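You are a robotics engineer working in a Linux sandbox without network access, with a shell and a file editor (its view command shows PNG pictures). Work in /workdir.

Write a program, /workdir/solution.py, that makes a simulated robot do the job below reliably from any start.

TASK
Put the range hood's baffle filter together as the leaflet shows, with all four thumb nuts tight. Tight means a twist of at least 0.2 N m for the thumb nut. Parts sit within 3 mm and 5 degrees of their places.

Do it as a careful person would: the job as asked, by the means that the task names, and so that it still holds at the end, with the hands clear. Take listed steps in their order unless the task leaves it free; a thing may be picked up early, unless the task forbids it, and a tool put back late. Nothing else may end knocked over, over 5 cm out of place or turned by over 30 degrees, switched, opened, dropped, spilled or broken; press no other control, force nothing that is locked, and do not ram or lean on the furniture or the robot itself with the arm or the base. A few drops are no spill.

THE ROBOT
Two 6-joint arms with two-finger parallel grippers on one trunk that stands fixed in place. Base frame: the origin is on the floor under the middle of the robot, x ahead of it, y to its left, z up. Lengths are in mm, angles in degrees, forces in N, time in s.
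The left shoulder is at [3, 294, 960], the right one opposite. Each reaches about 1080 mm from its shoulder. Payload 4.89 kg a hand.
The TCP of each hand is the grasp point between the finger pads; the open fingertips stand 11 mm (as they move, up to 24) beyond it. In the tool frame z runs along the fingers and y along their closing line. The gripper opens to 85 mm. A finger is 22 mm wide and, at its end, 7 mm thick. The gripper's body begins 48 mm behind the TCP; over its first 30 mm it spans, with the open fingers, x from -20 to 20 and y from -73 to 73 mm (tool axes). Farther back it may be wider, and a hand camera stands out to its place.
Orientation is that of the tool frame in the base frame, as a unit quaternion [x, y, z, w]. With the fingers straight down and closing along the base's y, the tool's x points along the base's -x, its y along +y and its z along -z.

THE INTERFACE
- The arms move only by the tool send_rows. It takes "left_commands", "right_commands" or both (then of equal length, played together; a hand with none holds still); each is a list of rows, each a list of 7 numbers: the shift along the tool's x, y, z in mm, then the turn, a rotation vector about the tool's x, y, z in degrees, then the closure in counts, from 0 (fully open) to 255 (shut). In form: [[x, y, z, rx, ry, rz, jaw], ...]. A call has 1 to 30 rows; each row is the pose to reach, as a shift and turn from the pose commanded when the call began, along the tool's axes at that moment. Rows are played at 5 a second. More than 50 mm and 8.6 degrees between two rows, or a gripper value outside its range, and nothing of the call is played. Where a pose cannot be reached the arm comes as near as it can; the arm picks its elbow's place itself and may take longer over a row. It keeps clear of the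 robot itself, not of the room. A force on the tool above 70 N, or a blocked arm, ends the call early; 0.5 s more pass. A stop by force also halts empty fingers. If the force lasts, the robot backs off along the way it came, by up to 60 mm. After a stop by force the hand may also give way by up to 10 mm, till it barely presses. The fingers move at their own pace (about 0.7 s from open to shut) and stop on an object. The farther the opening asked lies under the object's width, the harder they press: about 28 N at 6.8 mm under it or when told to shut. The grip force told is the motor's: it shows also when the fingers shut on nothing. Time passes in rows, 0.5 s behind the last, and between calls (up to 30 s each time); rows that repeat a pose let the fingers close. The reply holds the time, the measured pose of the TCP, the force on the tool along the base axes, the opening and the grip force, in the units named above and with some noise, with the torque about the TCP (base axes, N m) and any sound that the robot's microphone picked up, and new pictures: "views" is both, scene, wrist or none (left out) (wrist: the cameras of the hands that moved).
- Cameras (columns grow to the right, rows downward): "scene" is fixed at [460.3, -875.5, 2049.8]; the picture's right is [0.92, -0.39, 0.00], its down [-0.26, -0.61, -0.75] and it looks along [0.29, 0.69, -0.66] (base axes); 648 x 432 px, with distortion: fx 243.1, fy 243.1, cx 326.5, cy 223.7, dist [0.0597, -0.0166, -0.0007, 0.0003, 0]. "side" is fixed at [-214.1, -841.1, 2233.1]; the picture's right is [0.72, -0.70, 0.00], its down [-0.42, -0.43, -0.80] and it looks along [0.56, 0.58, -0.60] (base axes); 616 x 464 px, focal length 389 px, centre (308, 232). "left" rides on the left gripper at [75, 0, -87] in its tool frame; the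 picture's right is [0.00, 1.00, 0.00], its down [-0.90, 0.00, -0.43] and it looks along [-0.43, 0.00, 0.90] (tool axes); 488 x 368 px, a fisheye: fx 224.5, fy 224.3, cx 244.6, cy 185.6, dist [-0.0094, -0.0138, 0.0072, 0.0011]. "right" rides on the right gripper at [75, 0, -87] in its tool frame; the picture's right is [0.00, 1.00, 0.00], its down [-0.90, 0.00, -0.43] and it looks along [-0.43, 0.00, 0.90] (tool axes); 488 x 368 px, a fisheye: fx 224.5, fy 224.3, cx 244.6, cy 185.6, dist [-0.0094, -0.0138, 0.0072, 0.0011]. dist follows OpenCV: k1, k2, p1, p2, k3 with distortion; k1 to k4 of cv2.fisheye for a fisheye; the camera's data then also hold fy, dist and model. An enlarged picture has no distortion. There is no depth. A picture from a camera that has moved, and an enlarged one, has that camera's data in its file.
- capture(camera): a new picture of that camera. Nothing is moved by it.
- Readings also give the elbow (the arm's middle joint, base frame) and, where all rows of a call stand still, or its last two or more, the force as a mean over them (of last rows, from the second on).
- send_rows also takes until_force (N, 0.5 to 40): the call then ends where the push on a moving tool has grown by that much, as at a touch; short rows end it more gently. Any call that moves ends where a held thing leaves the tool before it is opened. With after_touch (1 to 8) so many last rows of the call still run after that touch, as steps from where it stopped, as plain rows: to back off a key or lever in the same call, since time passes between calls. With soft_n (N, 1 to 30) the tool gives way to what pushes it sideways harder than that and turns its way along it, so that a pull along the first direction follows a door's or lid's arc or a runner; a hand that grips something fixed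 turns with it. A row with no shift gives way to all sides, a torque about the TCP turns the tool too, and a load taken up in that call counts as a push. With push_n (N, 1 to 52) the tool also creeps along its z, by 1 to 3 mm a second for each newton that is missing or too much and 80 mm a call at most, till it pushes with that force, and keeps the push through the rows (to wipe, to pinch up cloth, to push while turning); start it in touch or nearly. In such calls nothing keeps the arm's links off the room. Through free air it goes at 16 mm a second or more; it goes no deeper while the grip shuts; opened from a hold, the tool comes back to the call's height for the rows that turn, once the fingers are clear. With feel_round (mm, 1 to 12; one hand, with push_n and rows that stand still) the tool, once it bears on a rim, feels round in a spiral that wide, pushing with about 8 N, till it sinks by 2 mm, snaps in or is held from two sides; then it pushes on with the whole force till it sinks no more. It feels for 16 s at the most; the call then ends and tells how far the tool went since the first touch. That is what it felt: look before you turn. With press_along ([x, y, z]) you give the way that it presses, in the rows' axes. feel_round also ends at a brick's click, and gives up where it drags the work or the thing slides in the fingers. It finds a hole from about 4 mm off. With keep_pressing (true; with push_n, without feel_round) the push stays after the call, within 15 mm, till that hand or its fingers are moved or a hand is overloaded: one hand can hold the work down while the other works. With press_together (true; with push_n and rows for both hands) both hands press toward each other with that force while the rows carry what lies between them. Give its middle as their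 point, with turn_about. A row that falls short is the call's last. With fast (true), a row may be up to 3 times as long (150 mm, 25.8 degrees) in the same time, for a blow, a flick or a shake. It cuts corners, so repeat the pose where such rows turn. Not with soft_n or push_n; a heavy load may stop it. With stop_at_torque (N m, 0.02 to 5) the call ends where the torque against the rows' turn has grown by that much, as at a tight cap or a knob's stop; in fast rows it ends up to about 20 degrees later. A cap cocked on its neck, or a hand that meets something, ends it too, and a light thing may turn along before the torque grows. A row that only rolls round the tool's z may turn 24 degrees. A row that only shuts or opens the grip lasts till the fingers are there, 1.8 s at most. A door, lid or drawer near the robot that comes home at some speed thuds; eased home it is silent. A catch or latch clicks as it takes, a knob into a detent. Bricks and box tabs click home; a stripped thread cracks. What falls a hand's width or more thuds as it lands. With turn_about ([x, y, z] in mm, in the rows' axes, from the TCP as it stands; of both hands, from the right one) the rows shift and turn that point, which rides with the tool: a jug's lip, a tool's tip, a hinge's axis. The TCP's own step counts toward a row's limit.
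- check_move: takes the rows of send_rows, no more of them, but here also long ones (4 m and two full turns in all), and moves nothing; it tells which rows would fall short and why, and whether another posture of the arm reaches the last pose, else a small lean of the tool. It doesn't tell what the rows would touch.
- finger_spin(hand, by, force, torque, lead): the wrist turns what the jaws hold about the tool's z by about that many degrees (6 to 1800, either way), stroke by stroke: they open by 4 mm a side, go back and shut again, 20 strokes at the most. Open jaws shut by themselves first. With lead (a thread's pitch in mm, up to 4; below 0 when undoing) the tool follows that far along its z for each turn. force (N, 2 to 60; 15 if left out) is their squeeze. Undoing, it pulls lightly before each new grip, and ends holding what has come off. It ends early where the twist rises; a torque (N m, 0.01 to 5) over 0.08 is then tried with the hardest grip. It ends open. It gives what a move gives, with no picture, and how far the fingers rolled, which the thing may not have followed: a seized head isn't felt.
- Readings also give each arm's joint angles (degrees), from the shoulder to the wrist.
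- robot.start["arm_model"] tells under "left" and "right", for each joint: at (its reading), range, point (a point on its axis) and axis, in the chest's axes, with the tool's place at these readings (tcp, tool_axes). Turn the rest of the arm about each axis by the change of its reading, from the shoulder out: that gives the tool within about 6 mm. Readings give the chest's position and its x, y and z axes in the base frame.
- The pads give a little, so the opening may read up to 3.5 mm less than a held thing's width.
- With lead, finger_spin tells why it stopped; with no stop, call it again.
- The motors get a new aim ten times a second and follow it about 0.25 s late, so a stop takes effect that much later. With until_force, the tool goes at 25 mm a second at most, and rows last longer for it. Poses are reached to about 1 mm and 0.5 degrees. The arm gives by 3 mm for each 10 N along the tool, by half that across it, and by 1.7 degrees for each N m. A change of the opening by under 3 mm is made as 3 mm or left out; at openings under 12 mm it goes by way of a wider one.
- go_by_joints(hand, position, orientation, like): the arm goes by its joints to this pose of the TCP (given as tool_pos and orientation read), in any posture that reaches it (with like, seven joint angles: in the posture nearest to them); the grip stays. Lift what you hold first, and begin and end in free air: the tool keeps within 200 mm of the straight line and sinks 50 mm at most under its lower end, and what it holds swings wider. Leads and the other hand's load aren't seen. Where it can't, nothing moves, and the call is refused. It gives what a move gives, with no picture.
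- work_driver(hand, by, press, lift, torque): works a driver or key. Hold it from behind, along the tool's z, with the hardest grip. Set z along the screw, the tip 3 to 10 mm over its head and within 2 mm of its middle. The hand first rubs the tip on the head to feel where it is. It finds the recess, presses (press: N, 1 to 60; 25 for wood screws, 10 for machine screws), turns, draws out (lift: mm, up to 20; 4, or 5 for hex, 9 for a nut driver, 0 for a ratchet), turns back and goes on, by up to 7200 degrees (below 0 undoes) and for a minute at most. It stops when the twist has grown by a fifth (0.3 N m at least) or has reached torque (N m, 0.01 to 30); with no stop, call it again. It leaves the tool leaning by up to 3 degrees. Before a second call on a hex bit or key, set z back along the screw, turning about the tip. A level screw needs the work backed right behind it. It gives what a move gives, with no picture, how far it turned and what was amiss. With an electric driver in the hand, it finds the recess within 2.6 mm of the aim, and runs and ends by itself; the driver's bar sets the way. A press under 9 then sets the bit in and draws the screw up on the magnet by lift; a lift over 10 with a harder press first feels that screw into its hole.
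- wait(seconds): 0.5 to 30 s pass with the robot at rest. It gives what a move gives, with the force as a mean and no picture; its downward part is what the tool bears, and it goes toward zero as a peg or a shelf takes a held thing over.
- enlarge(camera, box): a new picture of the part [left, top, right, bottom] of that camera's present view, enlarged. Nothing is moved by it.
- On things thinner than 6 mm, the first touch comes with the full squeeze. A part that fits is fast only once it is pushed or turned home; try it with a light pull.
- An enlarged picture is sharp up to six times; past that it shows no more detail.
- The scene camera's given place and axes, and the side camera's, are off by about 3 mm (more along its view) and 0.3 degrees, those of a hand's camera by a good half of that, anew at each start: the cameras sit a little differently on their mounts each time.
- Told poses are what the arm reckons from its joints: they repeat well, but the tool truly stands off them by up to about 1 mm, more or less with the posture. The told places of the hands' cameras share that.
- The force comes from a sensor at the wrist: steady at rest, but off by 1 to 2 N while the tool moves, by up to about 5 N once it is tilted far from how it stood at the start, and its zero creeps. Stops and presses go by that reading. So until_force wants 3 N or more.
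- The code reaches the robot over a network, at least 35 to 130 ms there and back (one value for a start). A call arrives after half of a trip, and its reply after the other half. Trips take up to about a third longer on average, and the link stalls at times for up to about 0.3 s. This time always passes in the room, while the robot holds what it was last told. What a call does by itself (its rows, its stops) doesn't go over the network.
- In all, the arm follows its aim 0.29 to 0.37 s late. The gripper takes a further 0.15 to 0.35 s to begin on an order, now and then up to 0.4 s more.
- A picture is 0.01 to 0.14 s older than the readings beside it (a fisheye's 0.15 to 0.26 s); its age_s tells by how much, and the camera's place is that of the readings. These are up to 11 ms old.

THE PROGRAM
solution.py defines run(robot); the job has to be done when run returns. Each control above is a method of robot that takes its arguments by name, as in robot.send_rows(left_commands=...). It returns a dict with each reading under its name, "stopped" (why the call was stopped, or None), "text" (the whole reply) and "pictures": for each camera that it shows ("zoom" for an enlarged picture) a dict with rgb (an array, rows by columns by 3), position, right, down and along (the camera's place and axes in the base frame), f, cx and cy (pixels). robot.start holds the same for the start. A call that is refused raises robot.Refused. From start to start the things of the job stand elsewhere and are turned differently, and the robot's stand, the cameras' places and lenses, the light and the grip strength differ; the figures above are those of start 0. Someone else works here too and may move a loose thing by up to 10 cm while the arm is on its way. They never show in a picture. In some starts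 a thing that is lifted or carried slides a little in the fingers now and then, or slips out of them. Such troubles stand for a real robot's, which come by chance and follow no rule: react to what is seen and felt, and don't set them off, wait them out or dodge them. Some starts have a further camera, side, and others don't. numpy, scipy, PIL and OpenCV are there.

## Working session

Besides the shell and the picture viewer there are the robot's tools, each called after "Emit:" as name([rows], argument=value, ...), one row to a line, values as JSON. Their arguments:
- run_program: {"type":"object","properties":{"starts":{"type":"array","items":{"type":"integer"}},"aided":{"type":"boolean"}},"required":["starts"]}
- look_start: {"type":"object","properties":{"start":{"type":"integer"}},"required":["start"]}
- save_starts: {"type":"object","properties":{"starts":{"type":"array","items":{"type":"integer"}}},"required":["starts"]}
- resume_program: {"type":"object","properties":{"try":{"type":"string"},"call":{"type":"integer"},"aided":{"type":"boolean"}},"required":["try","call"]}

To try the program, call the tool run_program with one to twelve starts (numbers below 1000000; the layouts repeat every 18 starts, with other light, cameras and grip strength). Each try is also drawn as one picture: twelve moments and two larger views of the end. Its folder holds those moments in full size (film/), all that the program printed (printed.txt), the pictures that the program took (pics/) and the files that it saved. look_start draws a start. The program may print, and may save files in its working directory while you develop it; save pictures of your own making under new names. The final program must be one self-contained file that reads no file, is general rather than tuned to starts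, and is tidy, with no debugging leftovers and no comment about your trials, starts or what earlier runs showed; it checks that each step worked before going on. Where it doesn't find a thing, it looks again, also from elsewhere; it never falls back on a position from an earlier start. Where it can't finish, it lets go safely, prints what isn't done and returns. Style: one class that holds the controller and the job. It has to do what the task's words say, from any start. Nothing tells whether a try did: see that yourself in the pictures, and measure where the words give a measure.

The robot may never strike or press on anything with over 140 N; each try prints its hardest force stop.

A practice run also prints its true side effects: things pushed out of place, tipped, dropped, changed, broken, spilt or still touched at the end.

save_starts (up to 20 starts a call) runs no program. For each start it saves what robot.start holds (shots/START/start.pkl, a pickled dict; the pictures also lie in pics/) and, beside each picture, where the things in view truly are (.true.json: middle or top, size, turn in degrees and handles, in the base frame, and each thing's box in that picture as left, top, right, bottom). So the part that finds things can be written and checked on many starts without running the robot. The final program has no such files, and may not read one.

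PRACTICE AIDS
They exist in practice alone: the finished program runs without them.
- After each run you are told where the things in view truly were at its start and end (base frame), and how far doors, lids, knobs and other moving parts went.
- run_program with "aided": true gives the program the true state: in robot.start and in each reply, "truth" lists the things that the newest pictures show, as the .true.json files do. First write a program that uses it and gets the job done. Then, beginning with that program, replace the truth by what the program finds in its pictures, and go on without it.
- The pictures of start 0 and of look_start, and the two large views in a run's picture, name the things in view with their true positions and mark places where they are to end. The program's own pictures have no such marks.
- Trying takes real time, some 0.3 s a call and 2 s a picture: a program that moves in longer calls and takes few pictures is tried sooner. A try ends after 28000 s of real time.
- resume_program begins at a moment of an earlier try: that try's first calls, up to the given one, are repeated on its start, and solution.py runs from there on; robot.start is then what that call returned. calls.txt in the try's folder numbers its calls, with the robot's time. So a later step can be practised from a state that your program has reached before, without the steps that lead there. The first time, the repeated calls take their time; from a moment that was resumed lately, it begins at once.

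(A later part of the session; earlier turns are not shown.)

View /workdir/v/all_scene.png

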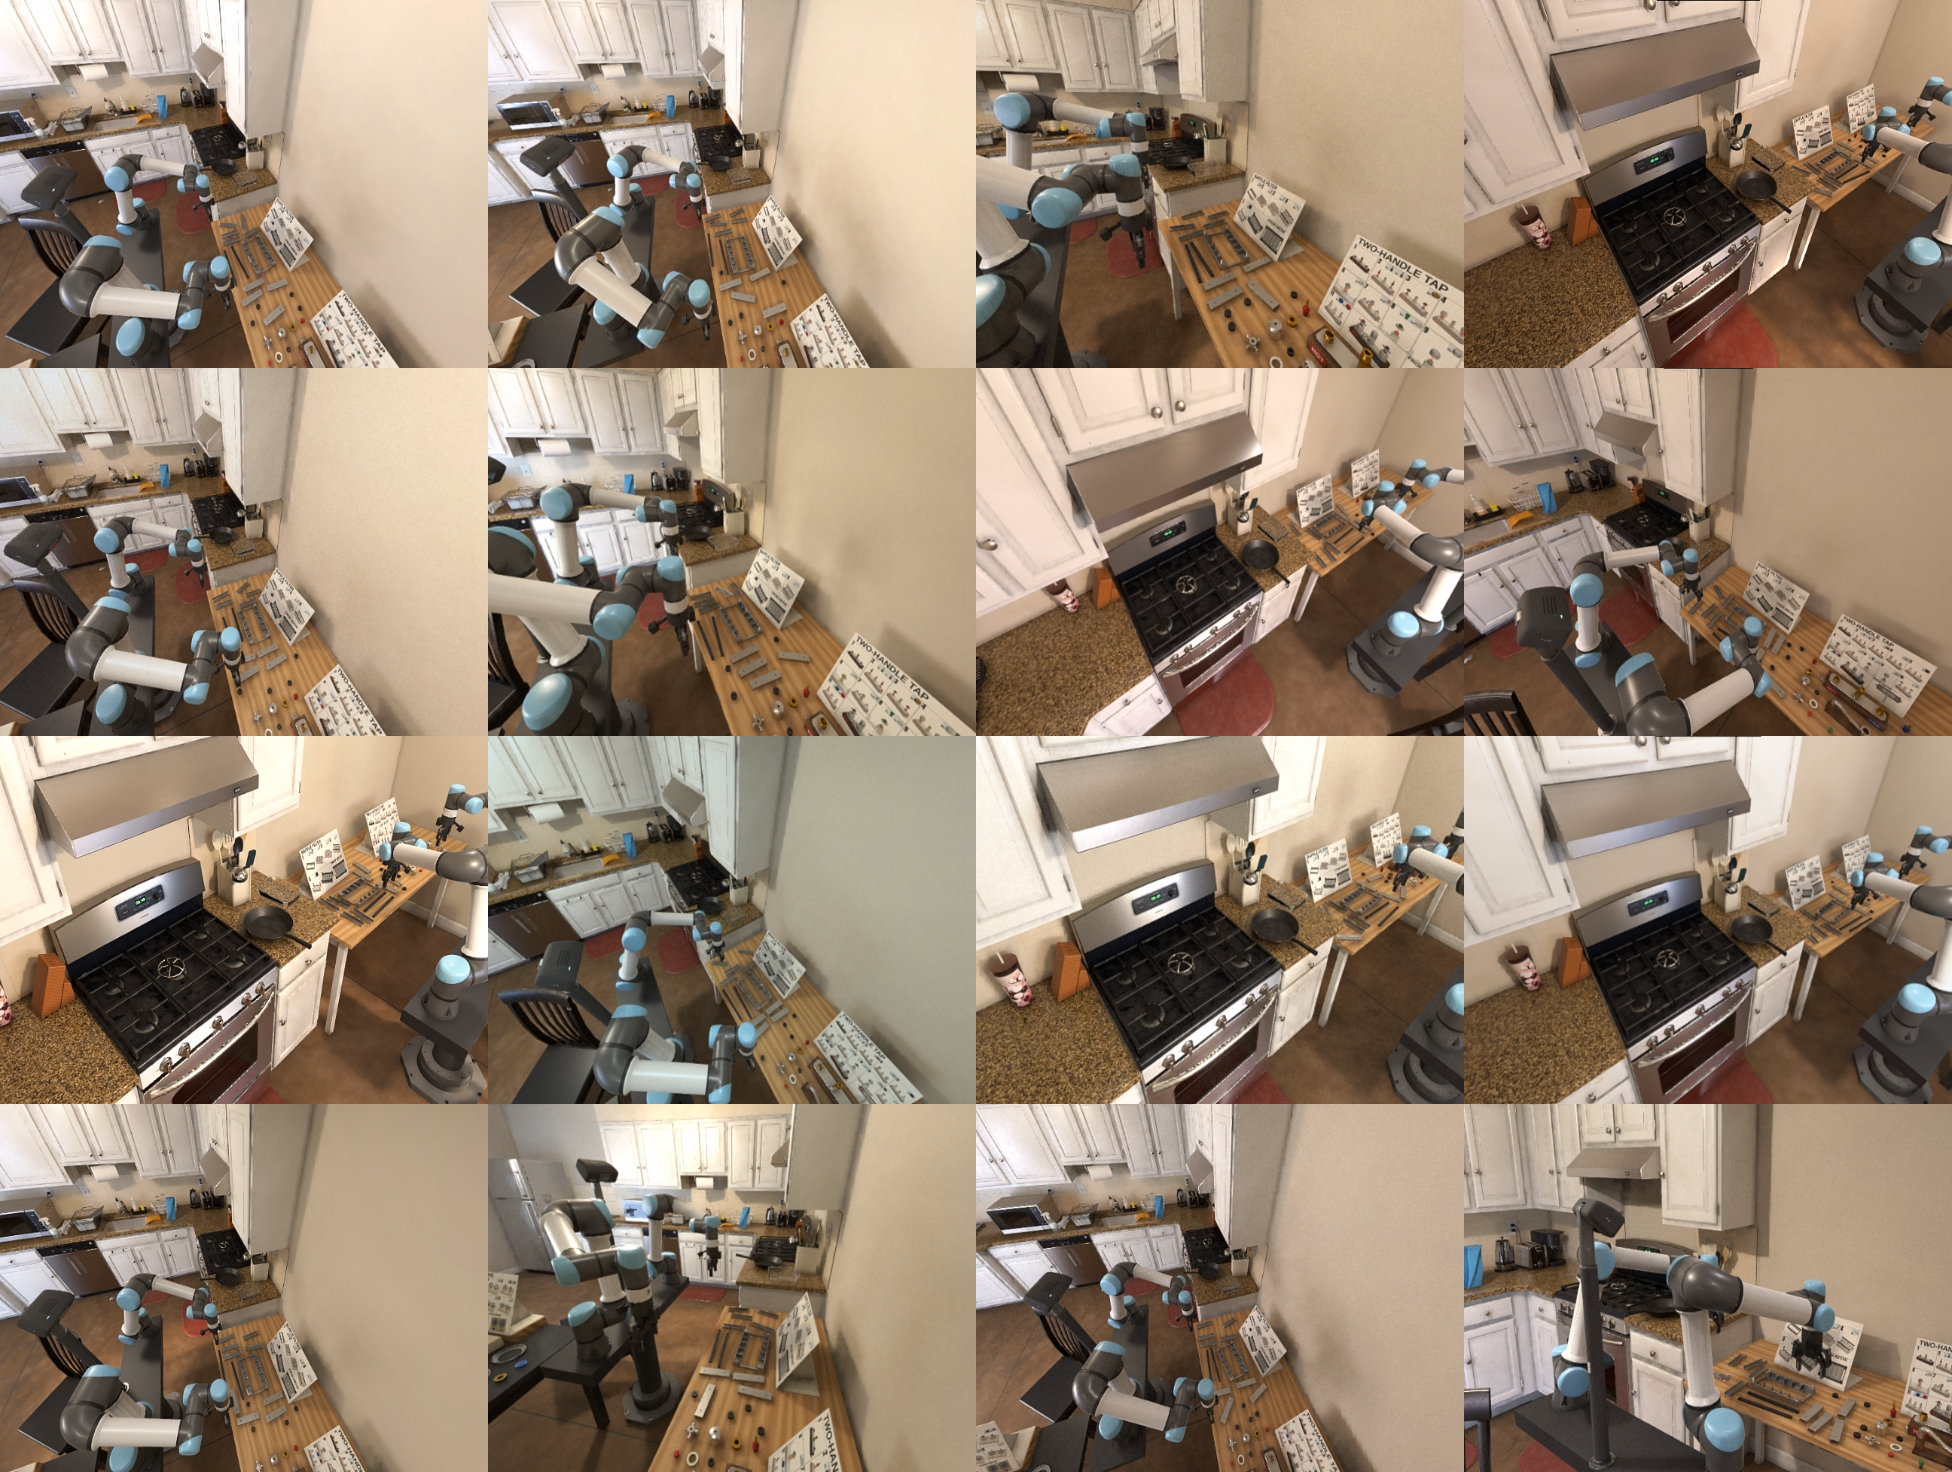

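View /workdir/v/all_right.png

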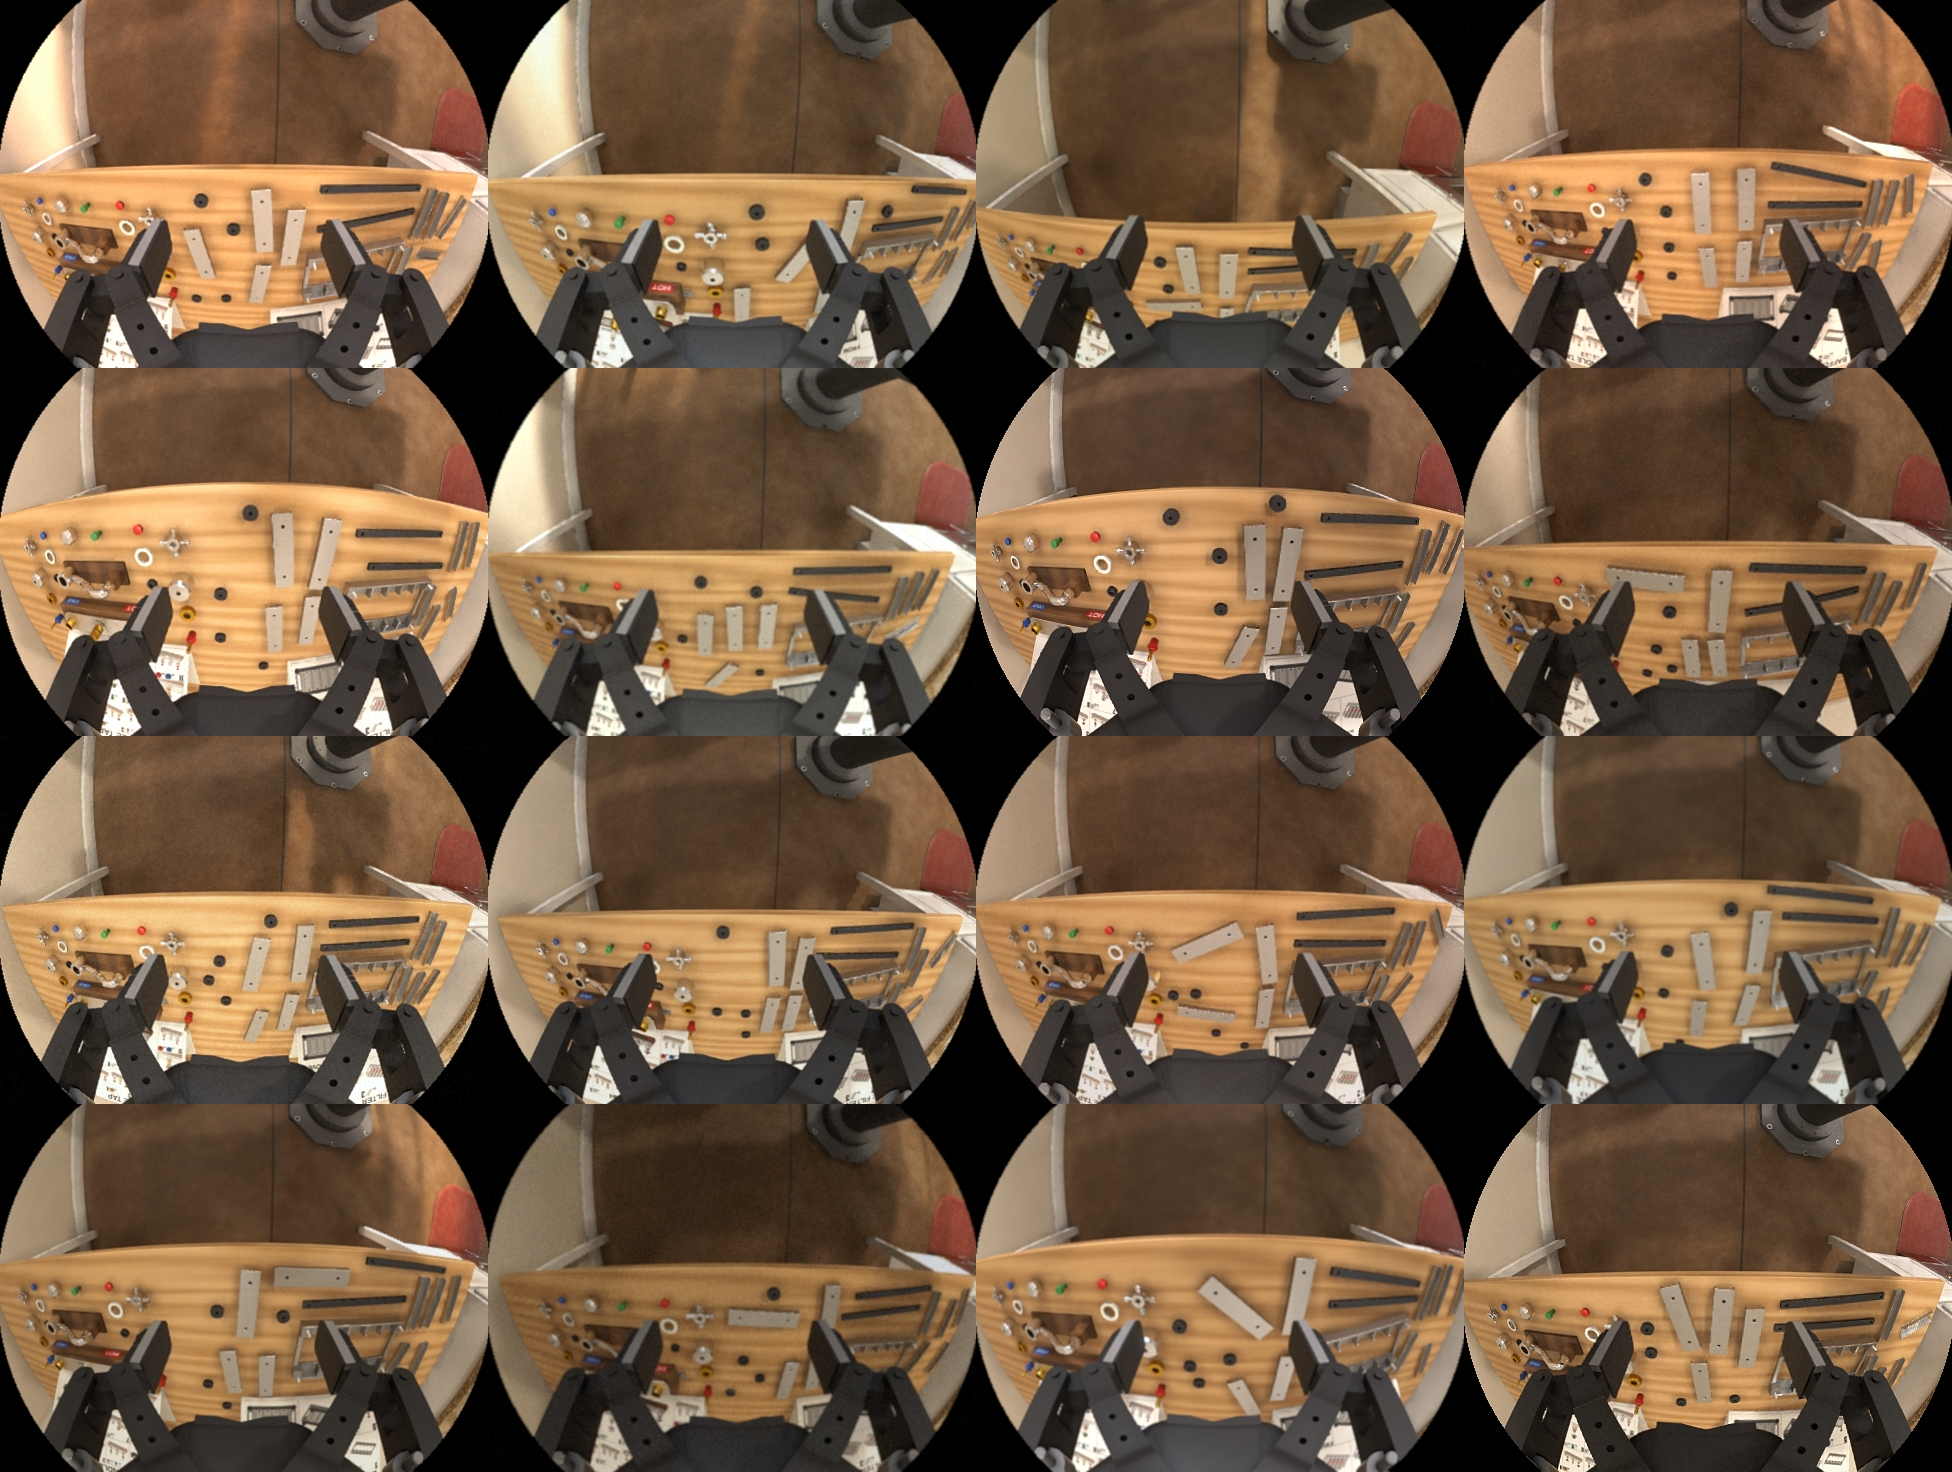

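```bash
cd /workdir; cat > explib.py <<'E'
import numpy as np, cv2, pickle
from scipy.spatial.transform import Rotation as Rot
def down(yaw=0,pitch=0):
    R0=np.array([[-1,0,0],[0,1,0],[0,0,-1.]])
    return Rot.from_euler('z',yaw,degrees=True).as_matrix()@Rot.from_euler('y',-pitch,degrees=True).as_matrix()@R0
class X:
    def __init__(s,robot):
        s.r=robot; s.last=robot.start; s.jaw={'left':0,'right':0}; s.n=0
    def pose(s,h):
        return np.array(s.last[h+'_tool_pos'],float),Rot.from_quat(s.last[h+'_orientation']).as_matrix()
    def move(s,h,p,R=None,step=40,**kw):
        p0,R0=s.pose(h)
        if R is None: R=R0
        d=R0.T@(np.array(p)-p0); rv=Rot.from_matrix(R0.T@R).as_rotvec(degrees=True)
        n=max(1,int(np.ceil(max(np.linalg.norm(d)/step,np.linalg.norm(rv)/8))))
        if n>30:
            s.move(h,p0+R0@d*0.5,R0@Rot.from_rotvec(rv*.5,degrees=True).as_matrix(),step,**kw); return s.move(h,p,R,step,**kw)
        rows=[[*map(float,d*i/n),*map(float,rv*i/n),s.jaw[h]] for i in range(1,n+1)]
        s.last=s.r.send_rows(**{h+'_commands':rows},**kw)
        print('move',h,np.round(p,1),'->',s.last[h+'_tool_pos'],s.last['stopped'],s.last[h+'_contact_force'],s.last[h+'_joint angles'],s.last['clock'])
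        return s.last
    def save(s,name,p):
        cv2.imwrite(name+'.png',p['rgb'][...,::-1]); pickle.dump(p,open(name+'.pkl','wb'))
    def cap(s,cam,name):
        r=s.r.capture(camera=cam); s.save(name,r['pictures'][cam]); return r
    def zoom(s,cam,box,name):
        r=s.r.enlarge(camera=cam,box=box); p=r['pictures']['zoom']; s.save(name,p); print(name,{k:(v if k!='rgb' else v.shape) for k,v in p.items()},r['text']); return r
E
cat explib.py > solution.py; cat >> solution.py <<'E'
def run(robot):
    x=X(robot)
    x.move('left',[560,200,1050])
    x.move('right',[780,-180,1000],down(0,35))
    r=x.cap('right','leaf'); print(r['text'])
    x.zoom('right',[100,40,388,260],'leafz')
    x.move('right',[850,-180,900],down(0,-15))
    x.cap('right','frame')
    x.zoom('right',[100,40,388,260],'framez')
    x.move('right',[750,-180,880],down(0,0))
    x.cap('right','frame2')
    x.zoom('right',[100,100,388,320],'frame2z')
    x.move('right',[720,-400,860],down(0,0))
    x.cap('right','cover')
    x.zoom('right',[100,40,388,260],'coverz')
    x.move('right',[710,-486,810],down(0,0))
    x.cap('right','nut')
    x.zoom('right',[184,140,304,230],'nutz')
    x.move('right',[600,-486,1000],down(0,0))
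    x.move('left',[720,62,860],down(0,0))
    x.cap('left','trough')
    x.zoom('left',[100,40,388,260],'troughz')
E
```

```text
(no output)
```

Emit:
run_program(starts=[0], aided=true)

```text
start 0: the program ran to its end; ended at 16 s after 20 calls; force stops 0; side effects: none; picture: runs/002_start0/film.png
truly, at the start (base frame, mm): filter frame middle [856.0, -181.0, 763.0], turned 95.0 degrees; grease trough middle [698.0, -3.0, 747.0], turned -93.0 degrees; grease trough middle [710.0, 62.0, 747.0], turned -92.0 degrees; grease trough middle [720.0, 152.0, 747.0], turned -116.0 degrees; grease trough middle [883.0, 4.0, 747.0], turned -82.0 degrees; grease trough middle [858.0, 134.0, 747.0], turned 165.0 degrees; baffle cover middle [738.0, -364.0, 747.0], turned -91.0 degrees; baffle cover middle [695.0, -428.0, 747.0], turned -85.0 degrees; baffle cover middle [785.0, -562.0, 747.0], turned -81.0 degrees; baffle cover middle [888.0, -428.0, 747.0], turned -95.0 degrees; clamp bar middle [622.0, -185.0, 744.0], turned -89.0 degrees; clamp bar middle [701.0, -177.0, 744.0], turned -83.0 degrees; thumb nut middle [710.0, -486.0, 748.0], turned 149.0 degrees; thumb nut middle [645.0, -546.0, 748.0], turned -91.0 degrees; thumb nut middle [956.0, -596.0, 748.0], turned 23.0 degrees; thumb nut middle [949.0, -513.0, 748.0], turned -76.0 degrees
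truly, at the end (base frame, mm): filter frame middle [856.0, -181.0, 763.0], turned 95.0 degrees; grease trough middle [698.0, -3.0, 747.0], turned -93.0 degrees; grease trough middle [710.0, 62.0, 747.0], turned -92.0 degrees; grease trough middle [720.0, 152.0, 747.0], turned -116.0 degrees; grease trough middle [883.0, 4.0, 747.0], turned -82.0 degrees; grease trough middle [858.0, 134.0, 747.0], turned 165.0 degrees; baffle cover middle [738.0, -364.0, 747.0], turned -91.0 degrees; baffle cover middle [695.0, -428.0, 747.0], turned -85.0 degrees; baffle cover middle [785.0, -562.0, 747.0], turned -81.0 degrees; baffle cover middle [888.0, -428.0, 747.0], turned -95.0 degrees; clamp bar middle [622.0, -185.0, 744.0], turned -89.0 degrees; clamp bar middle [701.0, -177.0, 744.0], turned -83.0 degrees; thumb nut middle [710.0, -486.0, 748.0], turned 149.0 degrees; thumb nut middle [645.0, -546.0, 748.0], turned -91.0 degrees; thumb nut middle [956.0, -596.0, 748.0], turned 23.0 degrees; thumb nut middle [949.0, -513.0, 748.0], turned -76.0 degrees
055, 0.8691]), 'along': array([ 0.8691,  0.0034, -0.4946]), 'f': 261.9, 'cx': 245.3, 'cy': 313.9, 'age_s': 0.253, 'rgb': (488, 488, 3)} 1.17 times; it has an f, cx and cy of its own
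move right [ 850 -180  900] -> [851.0, -180.2, 900.8] None [-0.1, 0.4, 0.6] [6.9, 65.7, 0.0, 20.6, 71.6, 88.0, 6.7] 6.7
framez {'position': array([ 800.9, -180.6, 1004.2]), 'right': array([1.0e-04, 1.0e+00, 2.6e-03]), 'down': array([ 9.829e-01, -6.000e-04,  1.841e-01]), 'along': array([ 0.1841,  0.0025, -0.9829]), 'f': 261.9, 'cx': 245.3, 'cy': 313.9, 'age_s': 0.228, 'rgb': (488, 488, 3)} 1.17 times; it has an f, cx and cy of its own
move right [ 750 -180  880] -> [749.6, -180.1, 879.6] None [0.6, -0.1, 0.3] [8.7, 38.6, 0.0, 77.2, 115.7, 90.2, 8.8] 8.2
frame2z {'position': array([ 674.6, -179.2,  966.9]), 'right': array([ 8.e-04,  1.e+00, -5.e-03]), 'down': array([0.9029, 0.0014, 0.43  ]), 'along': array([ 0.43  , -0.0049, -0.9029]), 'f': 271.3, 'cx': 245.4, 'cy': 194.8, 'age_s': 0.236, 'rgb': (488, 488, 3)} 1.21 times; it has an f, cx and cy of its own
move right [ 720 -400  860] -> [719.6, -399.8, 859.3] None [0.2, -0.1, 0.3] [-10.0, 31.5, 0.0, 92.7, 124.2, 89.9, -9.9] 10.3
coverz {'position': array([ 644.5, -399.8,  946.6]), 'right': array([ 2.e-04,  1.e+00, -5.e-04]), 'down': array([9.030e-01, 1.000e-04, 4.296e-01]), 'along': array([ 4.296e-01, -5.000e-04, -9.030e-01]), 'f': 261.9, 'cx': 245.3, 'cy': 313.9, 'age_s': 0.245, 'rgb': (488, 488, 3)} 1.17 times; it has an f, cx and cy of its own
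move right [ 710 -486  810] -> [710.4, -485.7, 810.4] None [0.2, 0.1, -0.5] [-17.6, 34.9, 0.0, 95.9, 130.7, 89.9, -17.6] 11.8
nutz {'position': array([ 635.2, -485.7,  897.9]), 'right': array([ 1.e-04,  1.e+00, -8.e-04]), 'down': array([9.029e-01, 2.000e-04, 4.299e-01]), 'along': array([ 4.299e-01, -8.000e-04, -9.029e-01]), 'f': 877.5, 'cx': 246.4, 'cy': 246.2, 'age_s': 0.256, 'rgb': (488, 488, 3)} 3.91 times; it has an f, cx and cy of its own
move right [ 600 -486 1000] -> [599.8, -485.7, 999.5] None [0.4, -0.2, 0.0] [-21.2, 8.2, 0.0, 102.7, 111.0, 90.0, -21.1] 13.8
move left [720  62 860] -> [719.8, 61.7, 860.5] None [-0.2, -0.4, 1.3] [18.2, 42.4, 0.0, 73.6, 115.8, 90.1, 18.1] 16.2
troughz {'position': array([645.1,  63.1, 948.3]), 'right': array([ 1.8e-03,  1.0e+00, -2.0e-04]), 'down': array([ 0.9028, -0.0015,  0.4299]), 'along': array([ 0.4299, -0.001 , -0.9028]), 'f': 261.9, 'cx': 245.3, 'cy': 313.9, 'age_s': 0.194, 'rgb': (488, 488, 3)} 1.17 times; it has an f, cx and cy of its own
```

```bash
cd /workdir; ls -R runs | head -100; cat runs/002_start0/printed.txt | cut -c1-1500 | head -60; cat runs/002_start0/calls.txt | cut -c1-300
```

```text
runs:
002_start0

runs/002_start0:
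calls.txt
cover.pkl
cover.png
coverz.pkl
coverz.png
film
film.png
frame.pkl
frame.png
frame2.pkl
frame2.png
frame2z.pkl
frame2z.png
framez.pkl
framez.png
leaf.pkl
leaf.png
leafz.pkl
leafz.png
nut.pkl
nut.png
nutz.pkl
nutz.png
pics
printed.txt
solution.py
trough.pkl
trough.png
troughz.pkl
troughz.png

runs/002_start0/film:
00_0s.png
01_0s.png
02_7s.png
03_7s.png
04_7s.png
05_7s.png
06_12s.png
07_12s.png
08_12s.png
09_12s.png
10_16s.png
11_16s.png

runs/002_start0/pics:
000_left.json
000_left.png
000_right.json
000_right.png
000_scene.json
000_scene.png
000_side.json
000_side.png
003_right.json
003_right.png
004_zoom.json
004_zoom.png
007_right.json
007_right.png
008_zoom.json
008_zoom.png
010_right.json
010_right.png
011_zoom.json
011_zoom.png
013_right.json
013_right.png
014_zoom.json
014_zoom.png
017_right.json
017_right.png
018_zoom.json
018_zoom.png
021_left.json
021_left.png
022_zoom.json
022_zoom.png
move left [ 560  200 1050] -> [559.6, 199.7, 1049.6] None [-0.6, -0.3, 0.4] [9.5, 6.4, 0.0, 97.0, 103.5, 89.8, 9.4] 1.5
move right [ 780 -180 1000] -> [779.2, -179.6, 999.4] None [0.3, -0.5, -1.9] [10.2, 27.0, 0.0, 93.2, 154.6, 95.8, 8.1] 4.4
taken
leafz {'position': array([ 667.7, -179.9, 1027.8]), 'right': array([-0.0057,  1.    , -0.0032]), 'down': array([0.4946, 0.0055, 0.8691]), 'along': array([ 0.8691,  0.0034, -0.4946]), 'f': 261.9, 'cx': 245.3, 'cy': 313.9, 'age_s': 0.253, 'rgb': (488, 488, 3)} 1.17 times; it has an f, cx and cy of its own
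move right [ 850 -180  900] -> [851.0, -180.2, 900.8] None [-0.1, 0.4, 0.6] [6.9, 65.7, 0.0, 20.6, 71.6, 88.0, 6.7] 6.7
framez {'position': array([ 800.9, -180.6, 1004.2]), 'right': array([1.0e-04, 1.0e+00, 2.6e-03]), 'down': array([ 9.829e-01, -6.000e-04,  1.841e-01]), 'along': array([ 0.1841,  0.0025, -0.9829]), 'f': 261.9, 'cx': 245.3, 'cy': 313.9, 'age_s': 0.228, 'rgb': (488, 488, 3)} 1.17 times; it has an f, cx and cy of its own
move right [ 750 -180  880] -> [749.6, -180.1, 879.6] None [0.6, -0.1, 0.3] [8.7, 38.6, 0.0, 77.2, 115.7, 90.2, 8.8] 8.2
frame2z {'position': array([ 674.6, -179.2,  966.9]), 'right': array([ 8.e-04,  1.e+00, -5.e-03]), 'down': array([0.9029, 0.0014, 0.43  ]), 'along': array([ 0.43  , -0.0049, -0.9029]), 'f': 271.3, 'cx': 245.4, 'cy': 194.8, 'age_s': 0.236, 'rgb': (488, 488, 3)} 1.21 times; it has an f, cx and cy of its own
move right [ 720 -400  860] -> [719.6, -399.8, 859.3] None [0.2, -0.1, 0.3] [-10.0, 31.5, 0.0, 92.7, 124.2, 89.9, -9.9] 10.3
coverz {'position': array([ 644.5, -399.8,  946.6]), 'right': array([ 2.e-04,  1.e+00, -5.e-04]), 'down': array([9.030e-01, 1.000e-04, 4.296e-01]), 'along': array([ 4.296e-01, -5.000e-04, -9.030e-01]), 'f': 261.9, 'cx': 245.3, 'cy': 313.9, 'age_s': 0.245, 'rgb': (488, 488, 3)} 1.17 times; it has an f, cx and cy of its own
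move right [ 710 -486  810] -> [710.4, -485.7, 810.4] None [0.2, 0.1, -0.5] [-17.6, 34.9, 0.0, 95.9, 130.7, 89.9, -17.6] 11.8
nutz {'position': array([ 635.2, -485.7,  897.9]), 'right': array([ 1.e-04,  1.e+00, -8.e-04]), 'down': array([9.029e-01, 2.000e-04, 4.299e-01]), 'along': array([ 4.299e-01, -8.000e-04, -9.029e-01]), 'f': 877.5, 'cx': 246.4, 'cy': 246.2, 'age_s': 0.256, 'rgb': (488, 488, 3)} 3.91 times; it has an f, cx and cy of its own
move right [ 600 -486 1000] -> [599.8, -485.7, 999.5] None [0.4, -0.2, 0.0] [-21.2, 8.2, 0.0, 102.7, 111.0, 90.0, -21.1] 13.8
move left [720  62 860] -> [719.8, 61.7, 860.5] None [-0.2, -0.4, 1.3] [18.2, 42.4, 0.0, 73.6, 115.8, 90.1, 18.1] 16.2
troughz {'position': array([645.1,  63.1, 948.3]), 'right': array([ 1.8e-03,  1.0e+00, -2.0e-04]), 'down': array([ 0.9028, -0.0015,  0.4299]), 'along': array([ 0.4299, -0.001 , -0.9028]), 'f': 261.9, 'cx': 245.3, 'cy': 313.9, 'age_s': 0.194, 'rgb': (488, 488, 3)} 1.17 times; it has an f, cx and cy of its own
1 1.5 s send_rows
2 4.4 s send_rows
3 4.5 s capture
4 4.5 s enlarge
5 6.7 s send_rows
6 6.8 s capture
7 6.8 s enlarge
8 8.2 s send_rows
9 8.3 s capture
10 8.3 s enlarge
11 10.3 s send_rows
12 10.3 s capture
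13 10.4 s enlarge
14 11.8 s send_rows
15 11.8 s capture
16 11.9 s enlarge
17 13.8 s send_rows
18 16.2 s send_rows
19 16.2 s capture
20 16.3 s enlarge
```

```bash
cd /workdir; cat > mont.py <<'E'
import sys,cv2,numpy as np
def mont(files,out,cols=3,scale=1.0):
    ims=[cv2.imread(f) if isinstance(f,str) else f for f in files]
    ims=[cv2.resize(i,None,fx=scale,fy=scale,interpolation=cv2.INTER_CUBIC if scale>=1 else cv2.INTER_AREA) for i in ims]
    H=max(i.shape[0] for i in ims);W=max(i.shape[1] for i in ims)
    rows=(len(ims)+cols-1)//cols
    M=np.zeros((rows*H,cols*W,3),np.uint8)
    for k,i in enumerate(ims):
        M[k//cols*H:k//cols*H+i.shape[0],k%cols*W:k%cols*W+i.shape[1]]=i
    cv2.imwrite(out,M)
if __name__=='__main__':
    mont(sys.argv[4:],sys.argv[1],int(sys.argv[2]),float(sys.argv[3]))
E
cd runs/002_start0; python3 ../../mont.py ../../v/a.png 3 1.3 leaf.png frame.png framez.png frame2z.png coverz.png nutz.png troughz.png nut.png trough.png
```

```text
(no output)
```

View /workdir/v/a.png

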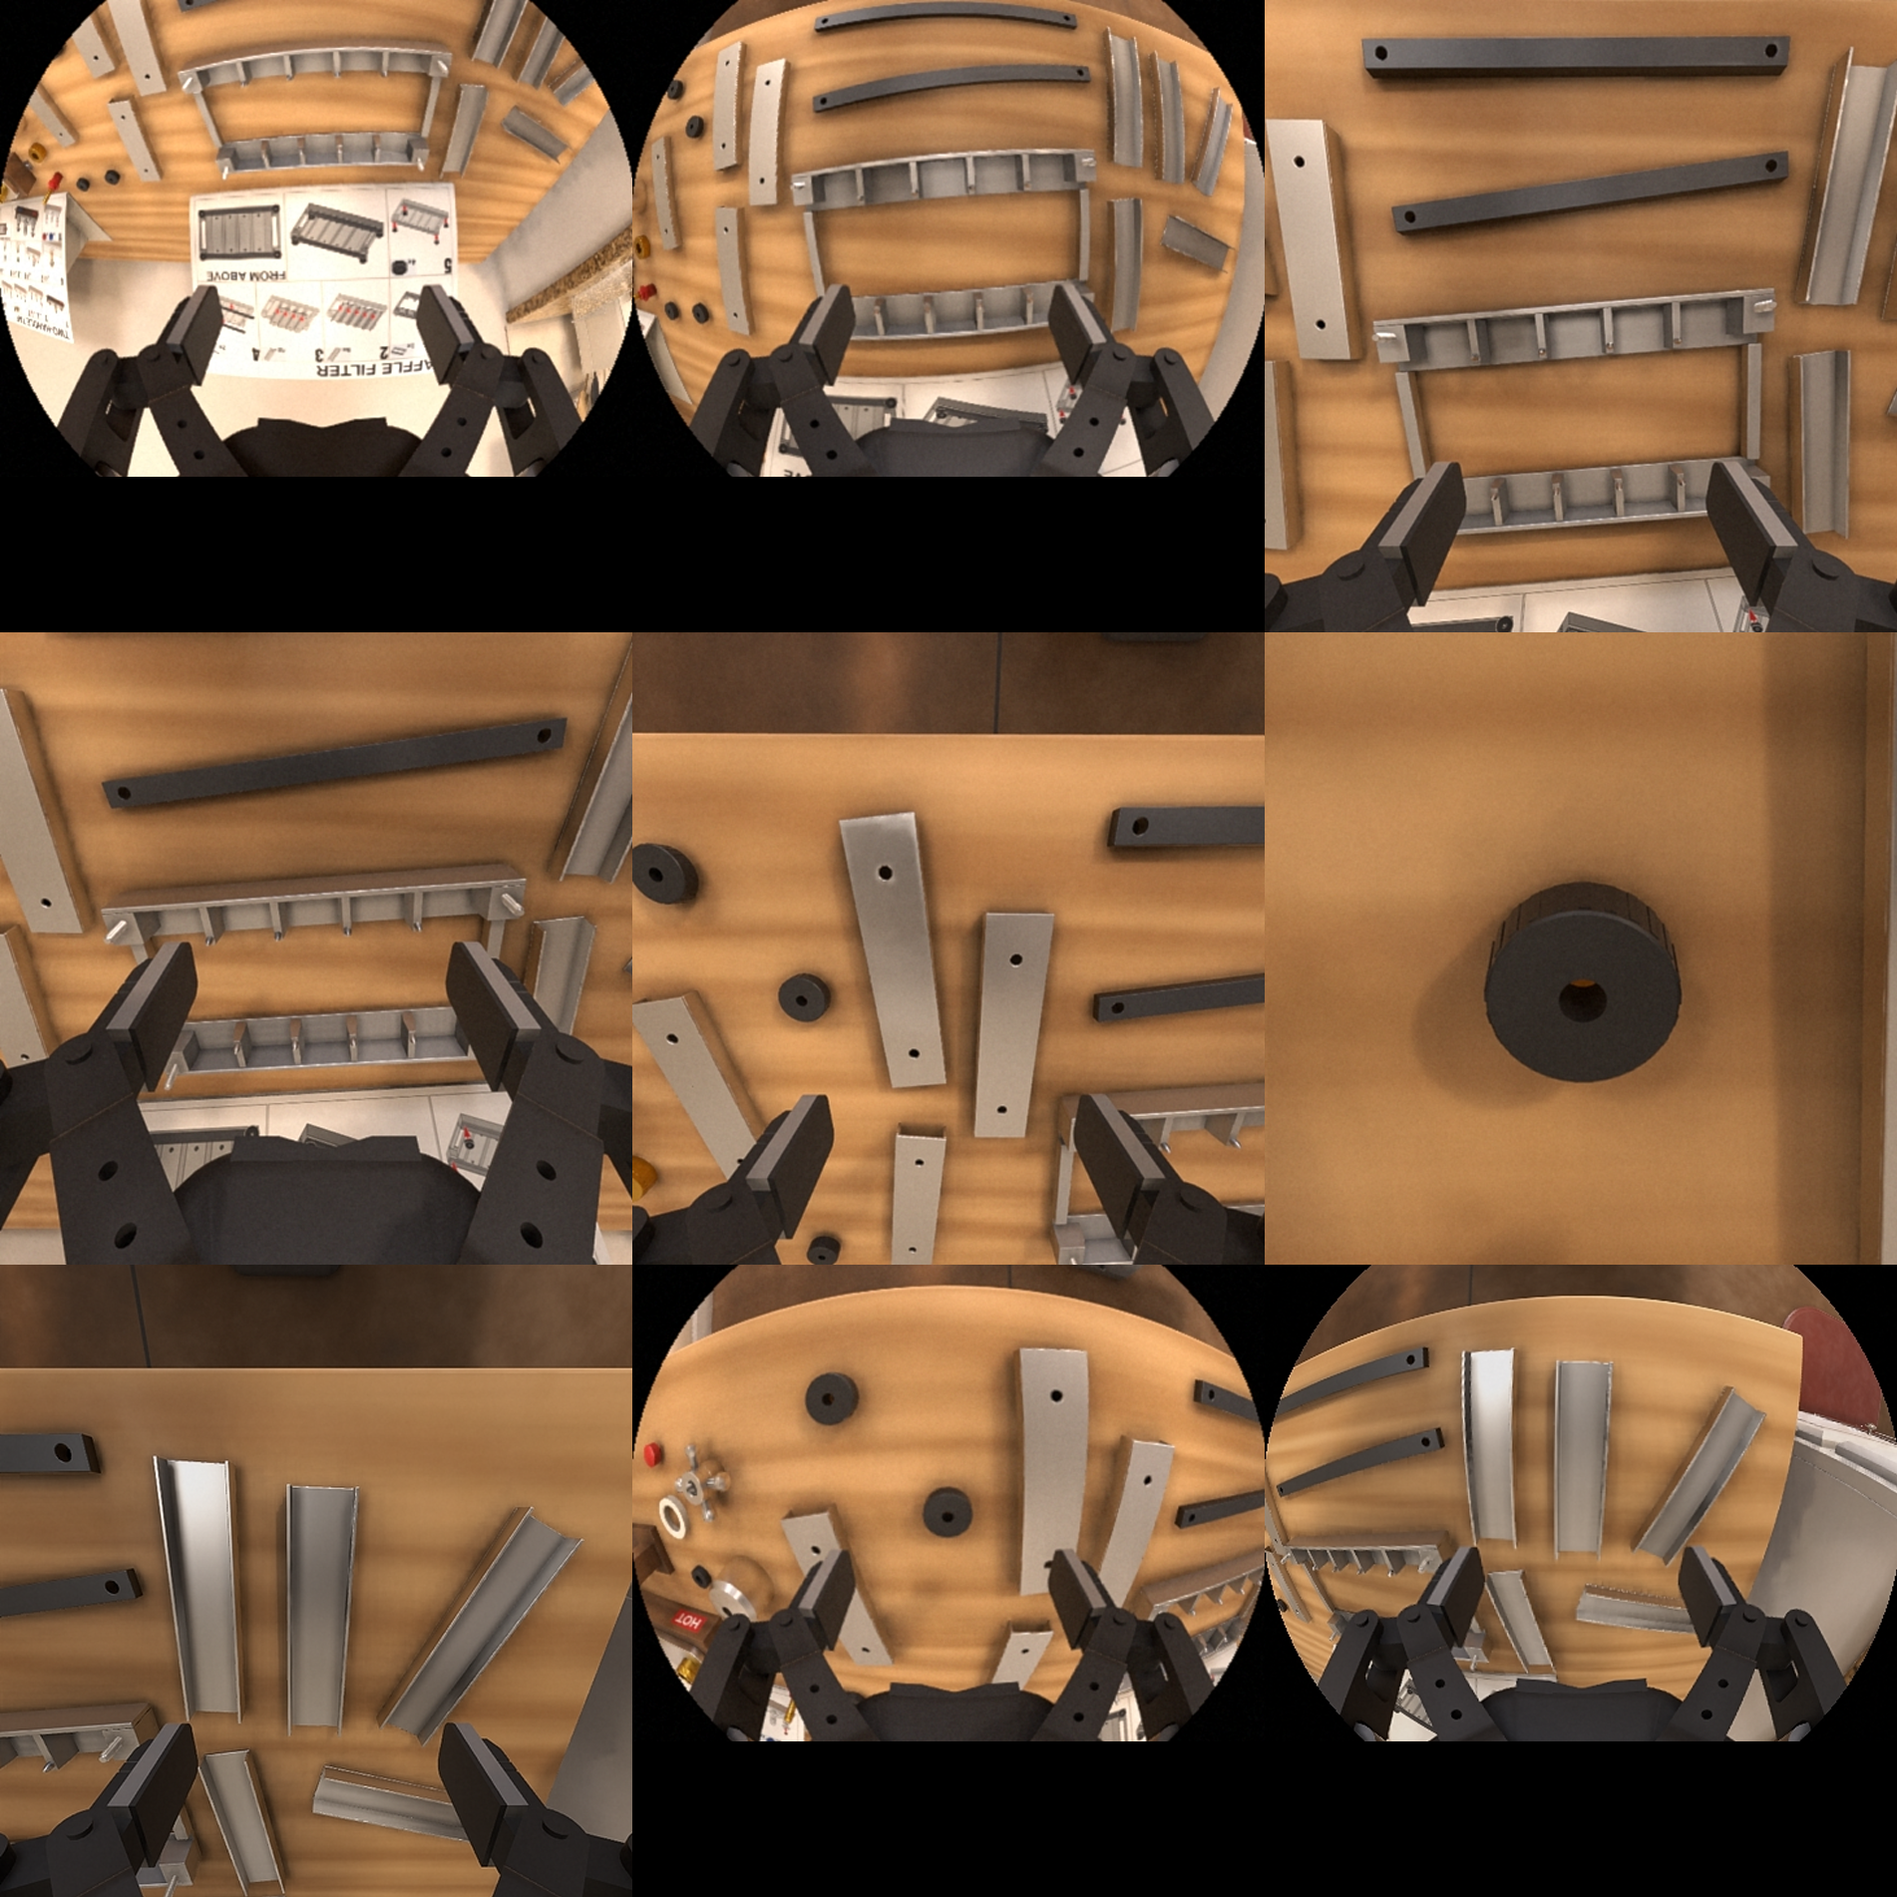

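```bash
cd /workdir; cat explib.py > solution.py; cat >> solution.py <<'E'
def proj(p,P):
    d=np.array(P)-p['position']; c=np.array([d@p['right'],d@p['down'],d@p['along']])
    r=np.hypot(c[0],c[1]); th=np.arctan2(r,c[2]); k=p['dist']; td=th*(1+k[0]*th**2+k[1]*th**4+k[2]*th**6+k[3]*th**8)
    return np.array([p['cx']+p['f']*td*c[0]/r,p['cy']+p['fy']*td*c[1]/r])
def zat(x,cam,pic,P,half,name):
    u,v=proj(pic,P); print(u,v)
    x.zoom(cam,[int(u-half),int(v-half),int(u+half),int(v+half)],name)
def run(robot):
    x=X(robot)
    x.move('left',[560,200,1050])
    x.move('right',[800,-180,1020],down(0,62))
    r=x.cap('right','leaf'); print(r['text'])
    for i,(u,v) in enumerate([(140,40),(240,40),(140,120),(240,120),(140,200),(240,200)]):
        x.zoom('right',[u,v,u+110,v+110],f'leafz{i}')
    a=np.radians(5); U=np.array([np.cos(a),np.sin(a),0]); V=np.array([-np.sin(a),np.cos(a),0]); C=np.array([856,-181,0.])
    F=lambda u,v,z: C+u*U+v*V+[0,0,z]
    x.move('right',F(-20,-70,830),down(5,0))
    pic=x.cap('right','f1')['pictures']['right']
    zat(x,'right',pic,F(-65,-110,760),55,'f1a')
    zat(x,'right',pic,F(-65,-40,760),55,'f1b')
    x.move('right',F(50,-70,830),down(5,0))
    pic=x.cap('right','f2')['pictures']['right']
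    zat(x,'right',pic,F(65,-110,760),55,'f2a')
    zat(x,'right',pic,F(65,-40,760),55,'f2b')
    zat(x,'right',pic,F(-65,-110,760),55,'f2c')
    x.move('right',F(50,90,830),down(5,0))
    pic=x.cap('right','f3')['pictures']['right']
    zat(x,'right',pic,F(65,110,760),55,'f3a')
    zat(x,'right',pic,F(65,40,760),55,'f3b')
    zat(x,'right',pic,F(-65,110,760),55,'f3c')
    x.move('right',F(-90,-70,830),down(5,30))
    pic=x.cap('right','f4')['pictures']['right']
    zat(x,'right',pic,F(-65,-110,760),45,'f4a')
    zat(x,'right',pic,F(-65,-40,760),45,'f4b')
    x.move('right',F(-65,-100,830),down(95,20))
    pic=x.cap('right','f5')['pictures']['right']
    zat(x,'right',pic,F(-65,-100,760),45,'f5a')
    zat(x,'right',pic,F(65,-100,760),45,'f5b')
E
```

```text
(no output)
```

Emit:
run_program(starts=[0])

```text
start 0: the program crashed; ended at 9 s after 18 calls; force stops 0; side effects: none; picture: runs/003_start0/film.png
truly, at the start (base frame, mm): filter frame middle [856.0, -181.0, 763.0], turned 95.0 degrees; grease trough middle [698.0, -3.0, 747.0], turned -93.0 degrees; grease trough middle [710.0, 62.0, 747.0], turned -92.0 degrees; grease trough middle [720.0, 152.0, 747.0], turned -116.0 degrees; grease trough middle [883.0, 4.0, 747.0], turned -82.0 degrees; grease trough middle [858.0, 134.0, 747.0], turned 165.0 degrees; baffle cover middle [738.0, -364.0, 747.0], turned -91.0 degrees; baffle cover middle [695.0, -428.0, 747.0], turned -85.0 degrees; baffle cover middle [785.0, -562.0, 747.0], turned -81.0 degrees; baffle cover middle [888.0, -428.0, 747.0], turned -95.0 degrees; clamp bar middle [622.0, -185.0, 744.0], turned -89.0 degrees; clamp bar middle [701.0, -177.0, 744.0], turned -83.0 degrees; thumb nut middle [710.0, -486.0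, 748.0], turned 149.0 degrees; thumb nut middle [645.0, -546.0, 748.0], turned -91.0 degrees; thumb nut middle [956.0, -596.0, 748.0], turned 23.0 degrees; thumb nut middle [949.0, -513.0, 748.0], turned -76.0 degrees
truly, at the end (base frame, mm): filter frame middle [856.0, -181.0, 763.0], turned 95.0 degrees; grease trough middle [698.0, -3.0, 747.0], turned -93.0 degrees; grease trough middle [710.0, 62.0, 747.0], turned -92.0 degrees; grease trough middle [720.0, 152.0, 747.0], turned -116.0 degrees; grease trough middle [883.0, 4.0, 747.0], turned -82.0 degrees; grease trough middle [858.0, 134.0, 747.0], turned 165.0 degrees; baffle cover middle [738.0, -364.0, 747.0], turned -91.0 degrees; baffle cover middle [695.0, -428.0, 747.0], turned -85.0 degrees; baffle cover middle [785.0, -562.0, 747.0], turned -81.0 degrees; baffle cover middle [888.0, -428.0, 747.0], turned -95.0 degrees; clamp bar middle [622.0, -185.0, 744.0], turned -89.0 degrees; clamp bar middle [701.0, -177.0, 744.0], turned -83.0 degrees; thumb nut middle [710.0, -486.0, 748.0], turned 149.0 degrees; thumb nut middle [645.0, -546.0, 748.0], turned -91.0 degrees; thumb nut middle [956.0, -596.0, 748.0], turned 23.0 degrees; thumb nut middle [949.0, -513.0, 748.0], turned -76.0 degrees
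n': array([ 768.5, -259.9,  917.3]), 'right': array([-9.130e-02,  9.958e-01, -1.000e-04]), 'down': array([0.8966, 0.0822, 0.4351]), 'along': array([ 0.4333,  0.0396, -0.9004]), 'f': 808.9, 'cx': 484.0, 'cy': 504.5, 'age_s': 0.237, 'rgb': (488, 488, 3)} 3.60 times; it has an f, cx and cy of its own
287.80306318999084 126.55720438524742
f1b {'position': array([ 768.5, -259.9,  917.3]), 'right': array([-9.130e-02,  9.958e-01, -2.000e-04]), 'down': array([0.8966, 0.0822, 0.4351]), 'along': array([ 0.4333,  0.0395, -0.9004]), 'f': 828.3, 'cx': 55.2, 'cy': 504.9, 'age_s': 0.24, 'rgb': (488, 488, 3)} 3.69 times; it has an f, cx and cy of its own
move right [ 911.9 -246.4  830. ] -> [912.2, -246.5, 828.8] None [-0.4, 0.2, -0.1] [2.7, 62.8, 0.0, 39.5, 101.8, 90.2, -2.5] 8.7
195.9480788288081 203.06946045535835
f2a {'position': array([ 838. , -253. ,  916.5]), 'right': array([-0.0918,  0.9958, -0.0044]), 'down': array([0.9019, 0.085 , 0.4236]), 'along': array([ 0.4222,  0.0348, -0.9058]), 'f': 885.9, 'cx': 465.9, 'cy': 163.7, 'age_s': 0.241, 'rgb': (488, 488, 3)} 3.95 times; it has an f, cx and cy of its own
282.1279327226354 203.72303775824264
f2b {'position': array([ 837.9, -252.9,  916.6]), 'right': array([-0.0917,  0.9958, -0.0045]), 'down': array([0.9016, 0.0849, 0.4241]), 'along': array([ 0.4227,  0.0348, -0.9056]), 'f': 908.2, 'cx': 74.0, 'cy': 163.6, 'age_s': 0.245, 'rgb': (488, 488, 3)} 4.05 times; it has an f, cx and cy of its own
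187.50975596559988 34.336459598161724
Traceback (most recent call last):
  File "solution.py", line 52, in run
    zat(x,'right',pic,F(-65,-110,760),55,'f2c')
    ~~~^^^^^^^^^^^^^^^^^^^^^^^^^^^^^^^^^^^^^^^^
  File "solution.py", line 34, in zat
    x.zoom(cam,[int(u-half),int(v-half),int(u+half),int(v+half)],name)
    ~~~~~~^^^^^^^^^^^^^^^^^^^^^^^^^^^^^^^^^^^^^^^^^^^^^^^^^^^^^^^^^^^^
  File "solution.py", line 27, in zoom
    r=s.r.enlarge(camera=cam,box=box); p=r['pictures']['zoom']; s.save(name,p); print(name,{k:(v if k!='rgb' else v.shape) for k,v in p.items()},r['text']); return r
Refused: -20 is not a number from 0 to 368
```

```bash
cd /workdir; sed -i 's/u,v=proj(pic,P); print(u,v)/u,v=proj(pic,P); u=np.clip(u,half,488-half); v=np.clip(v,half,368-half)/' solution.py; sed -i 's/; print(name,{k.*; return r/; return r/' solution.py explib.py; cd runs/003_start0; python3 ../../mont.py ../../v/a.png 3 1.3 leaf.png leafz?.png
```

```text
(no output)
```

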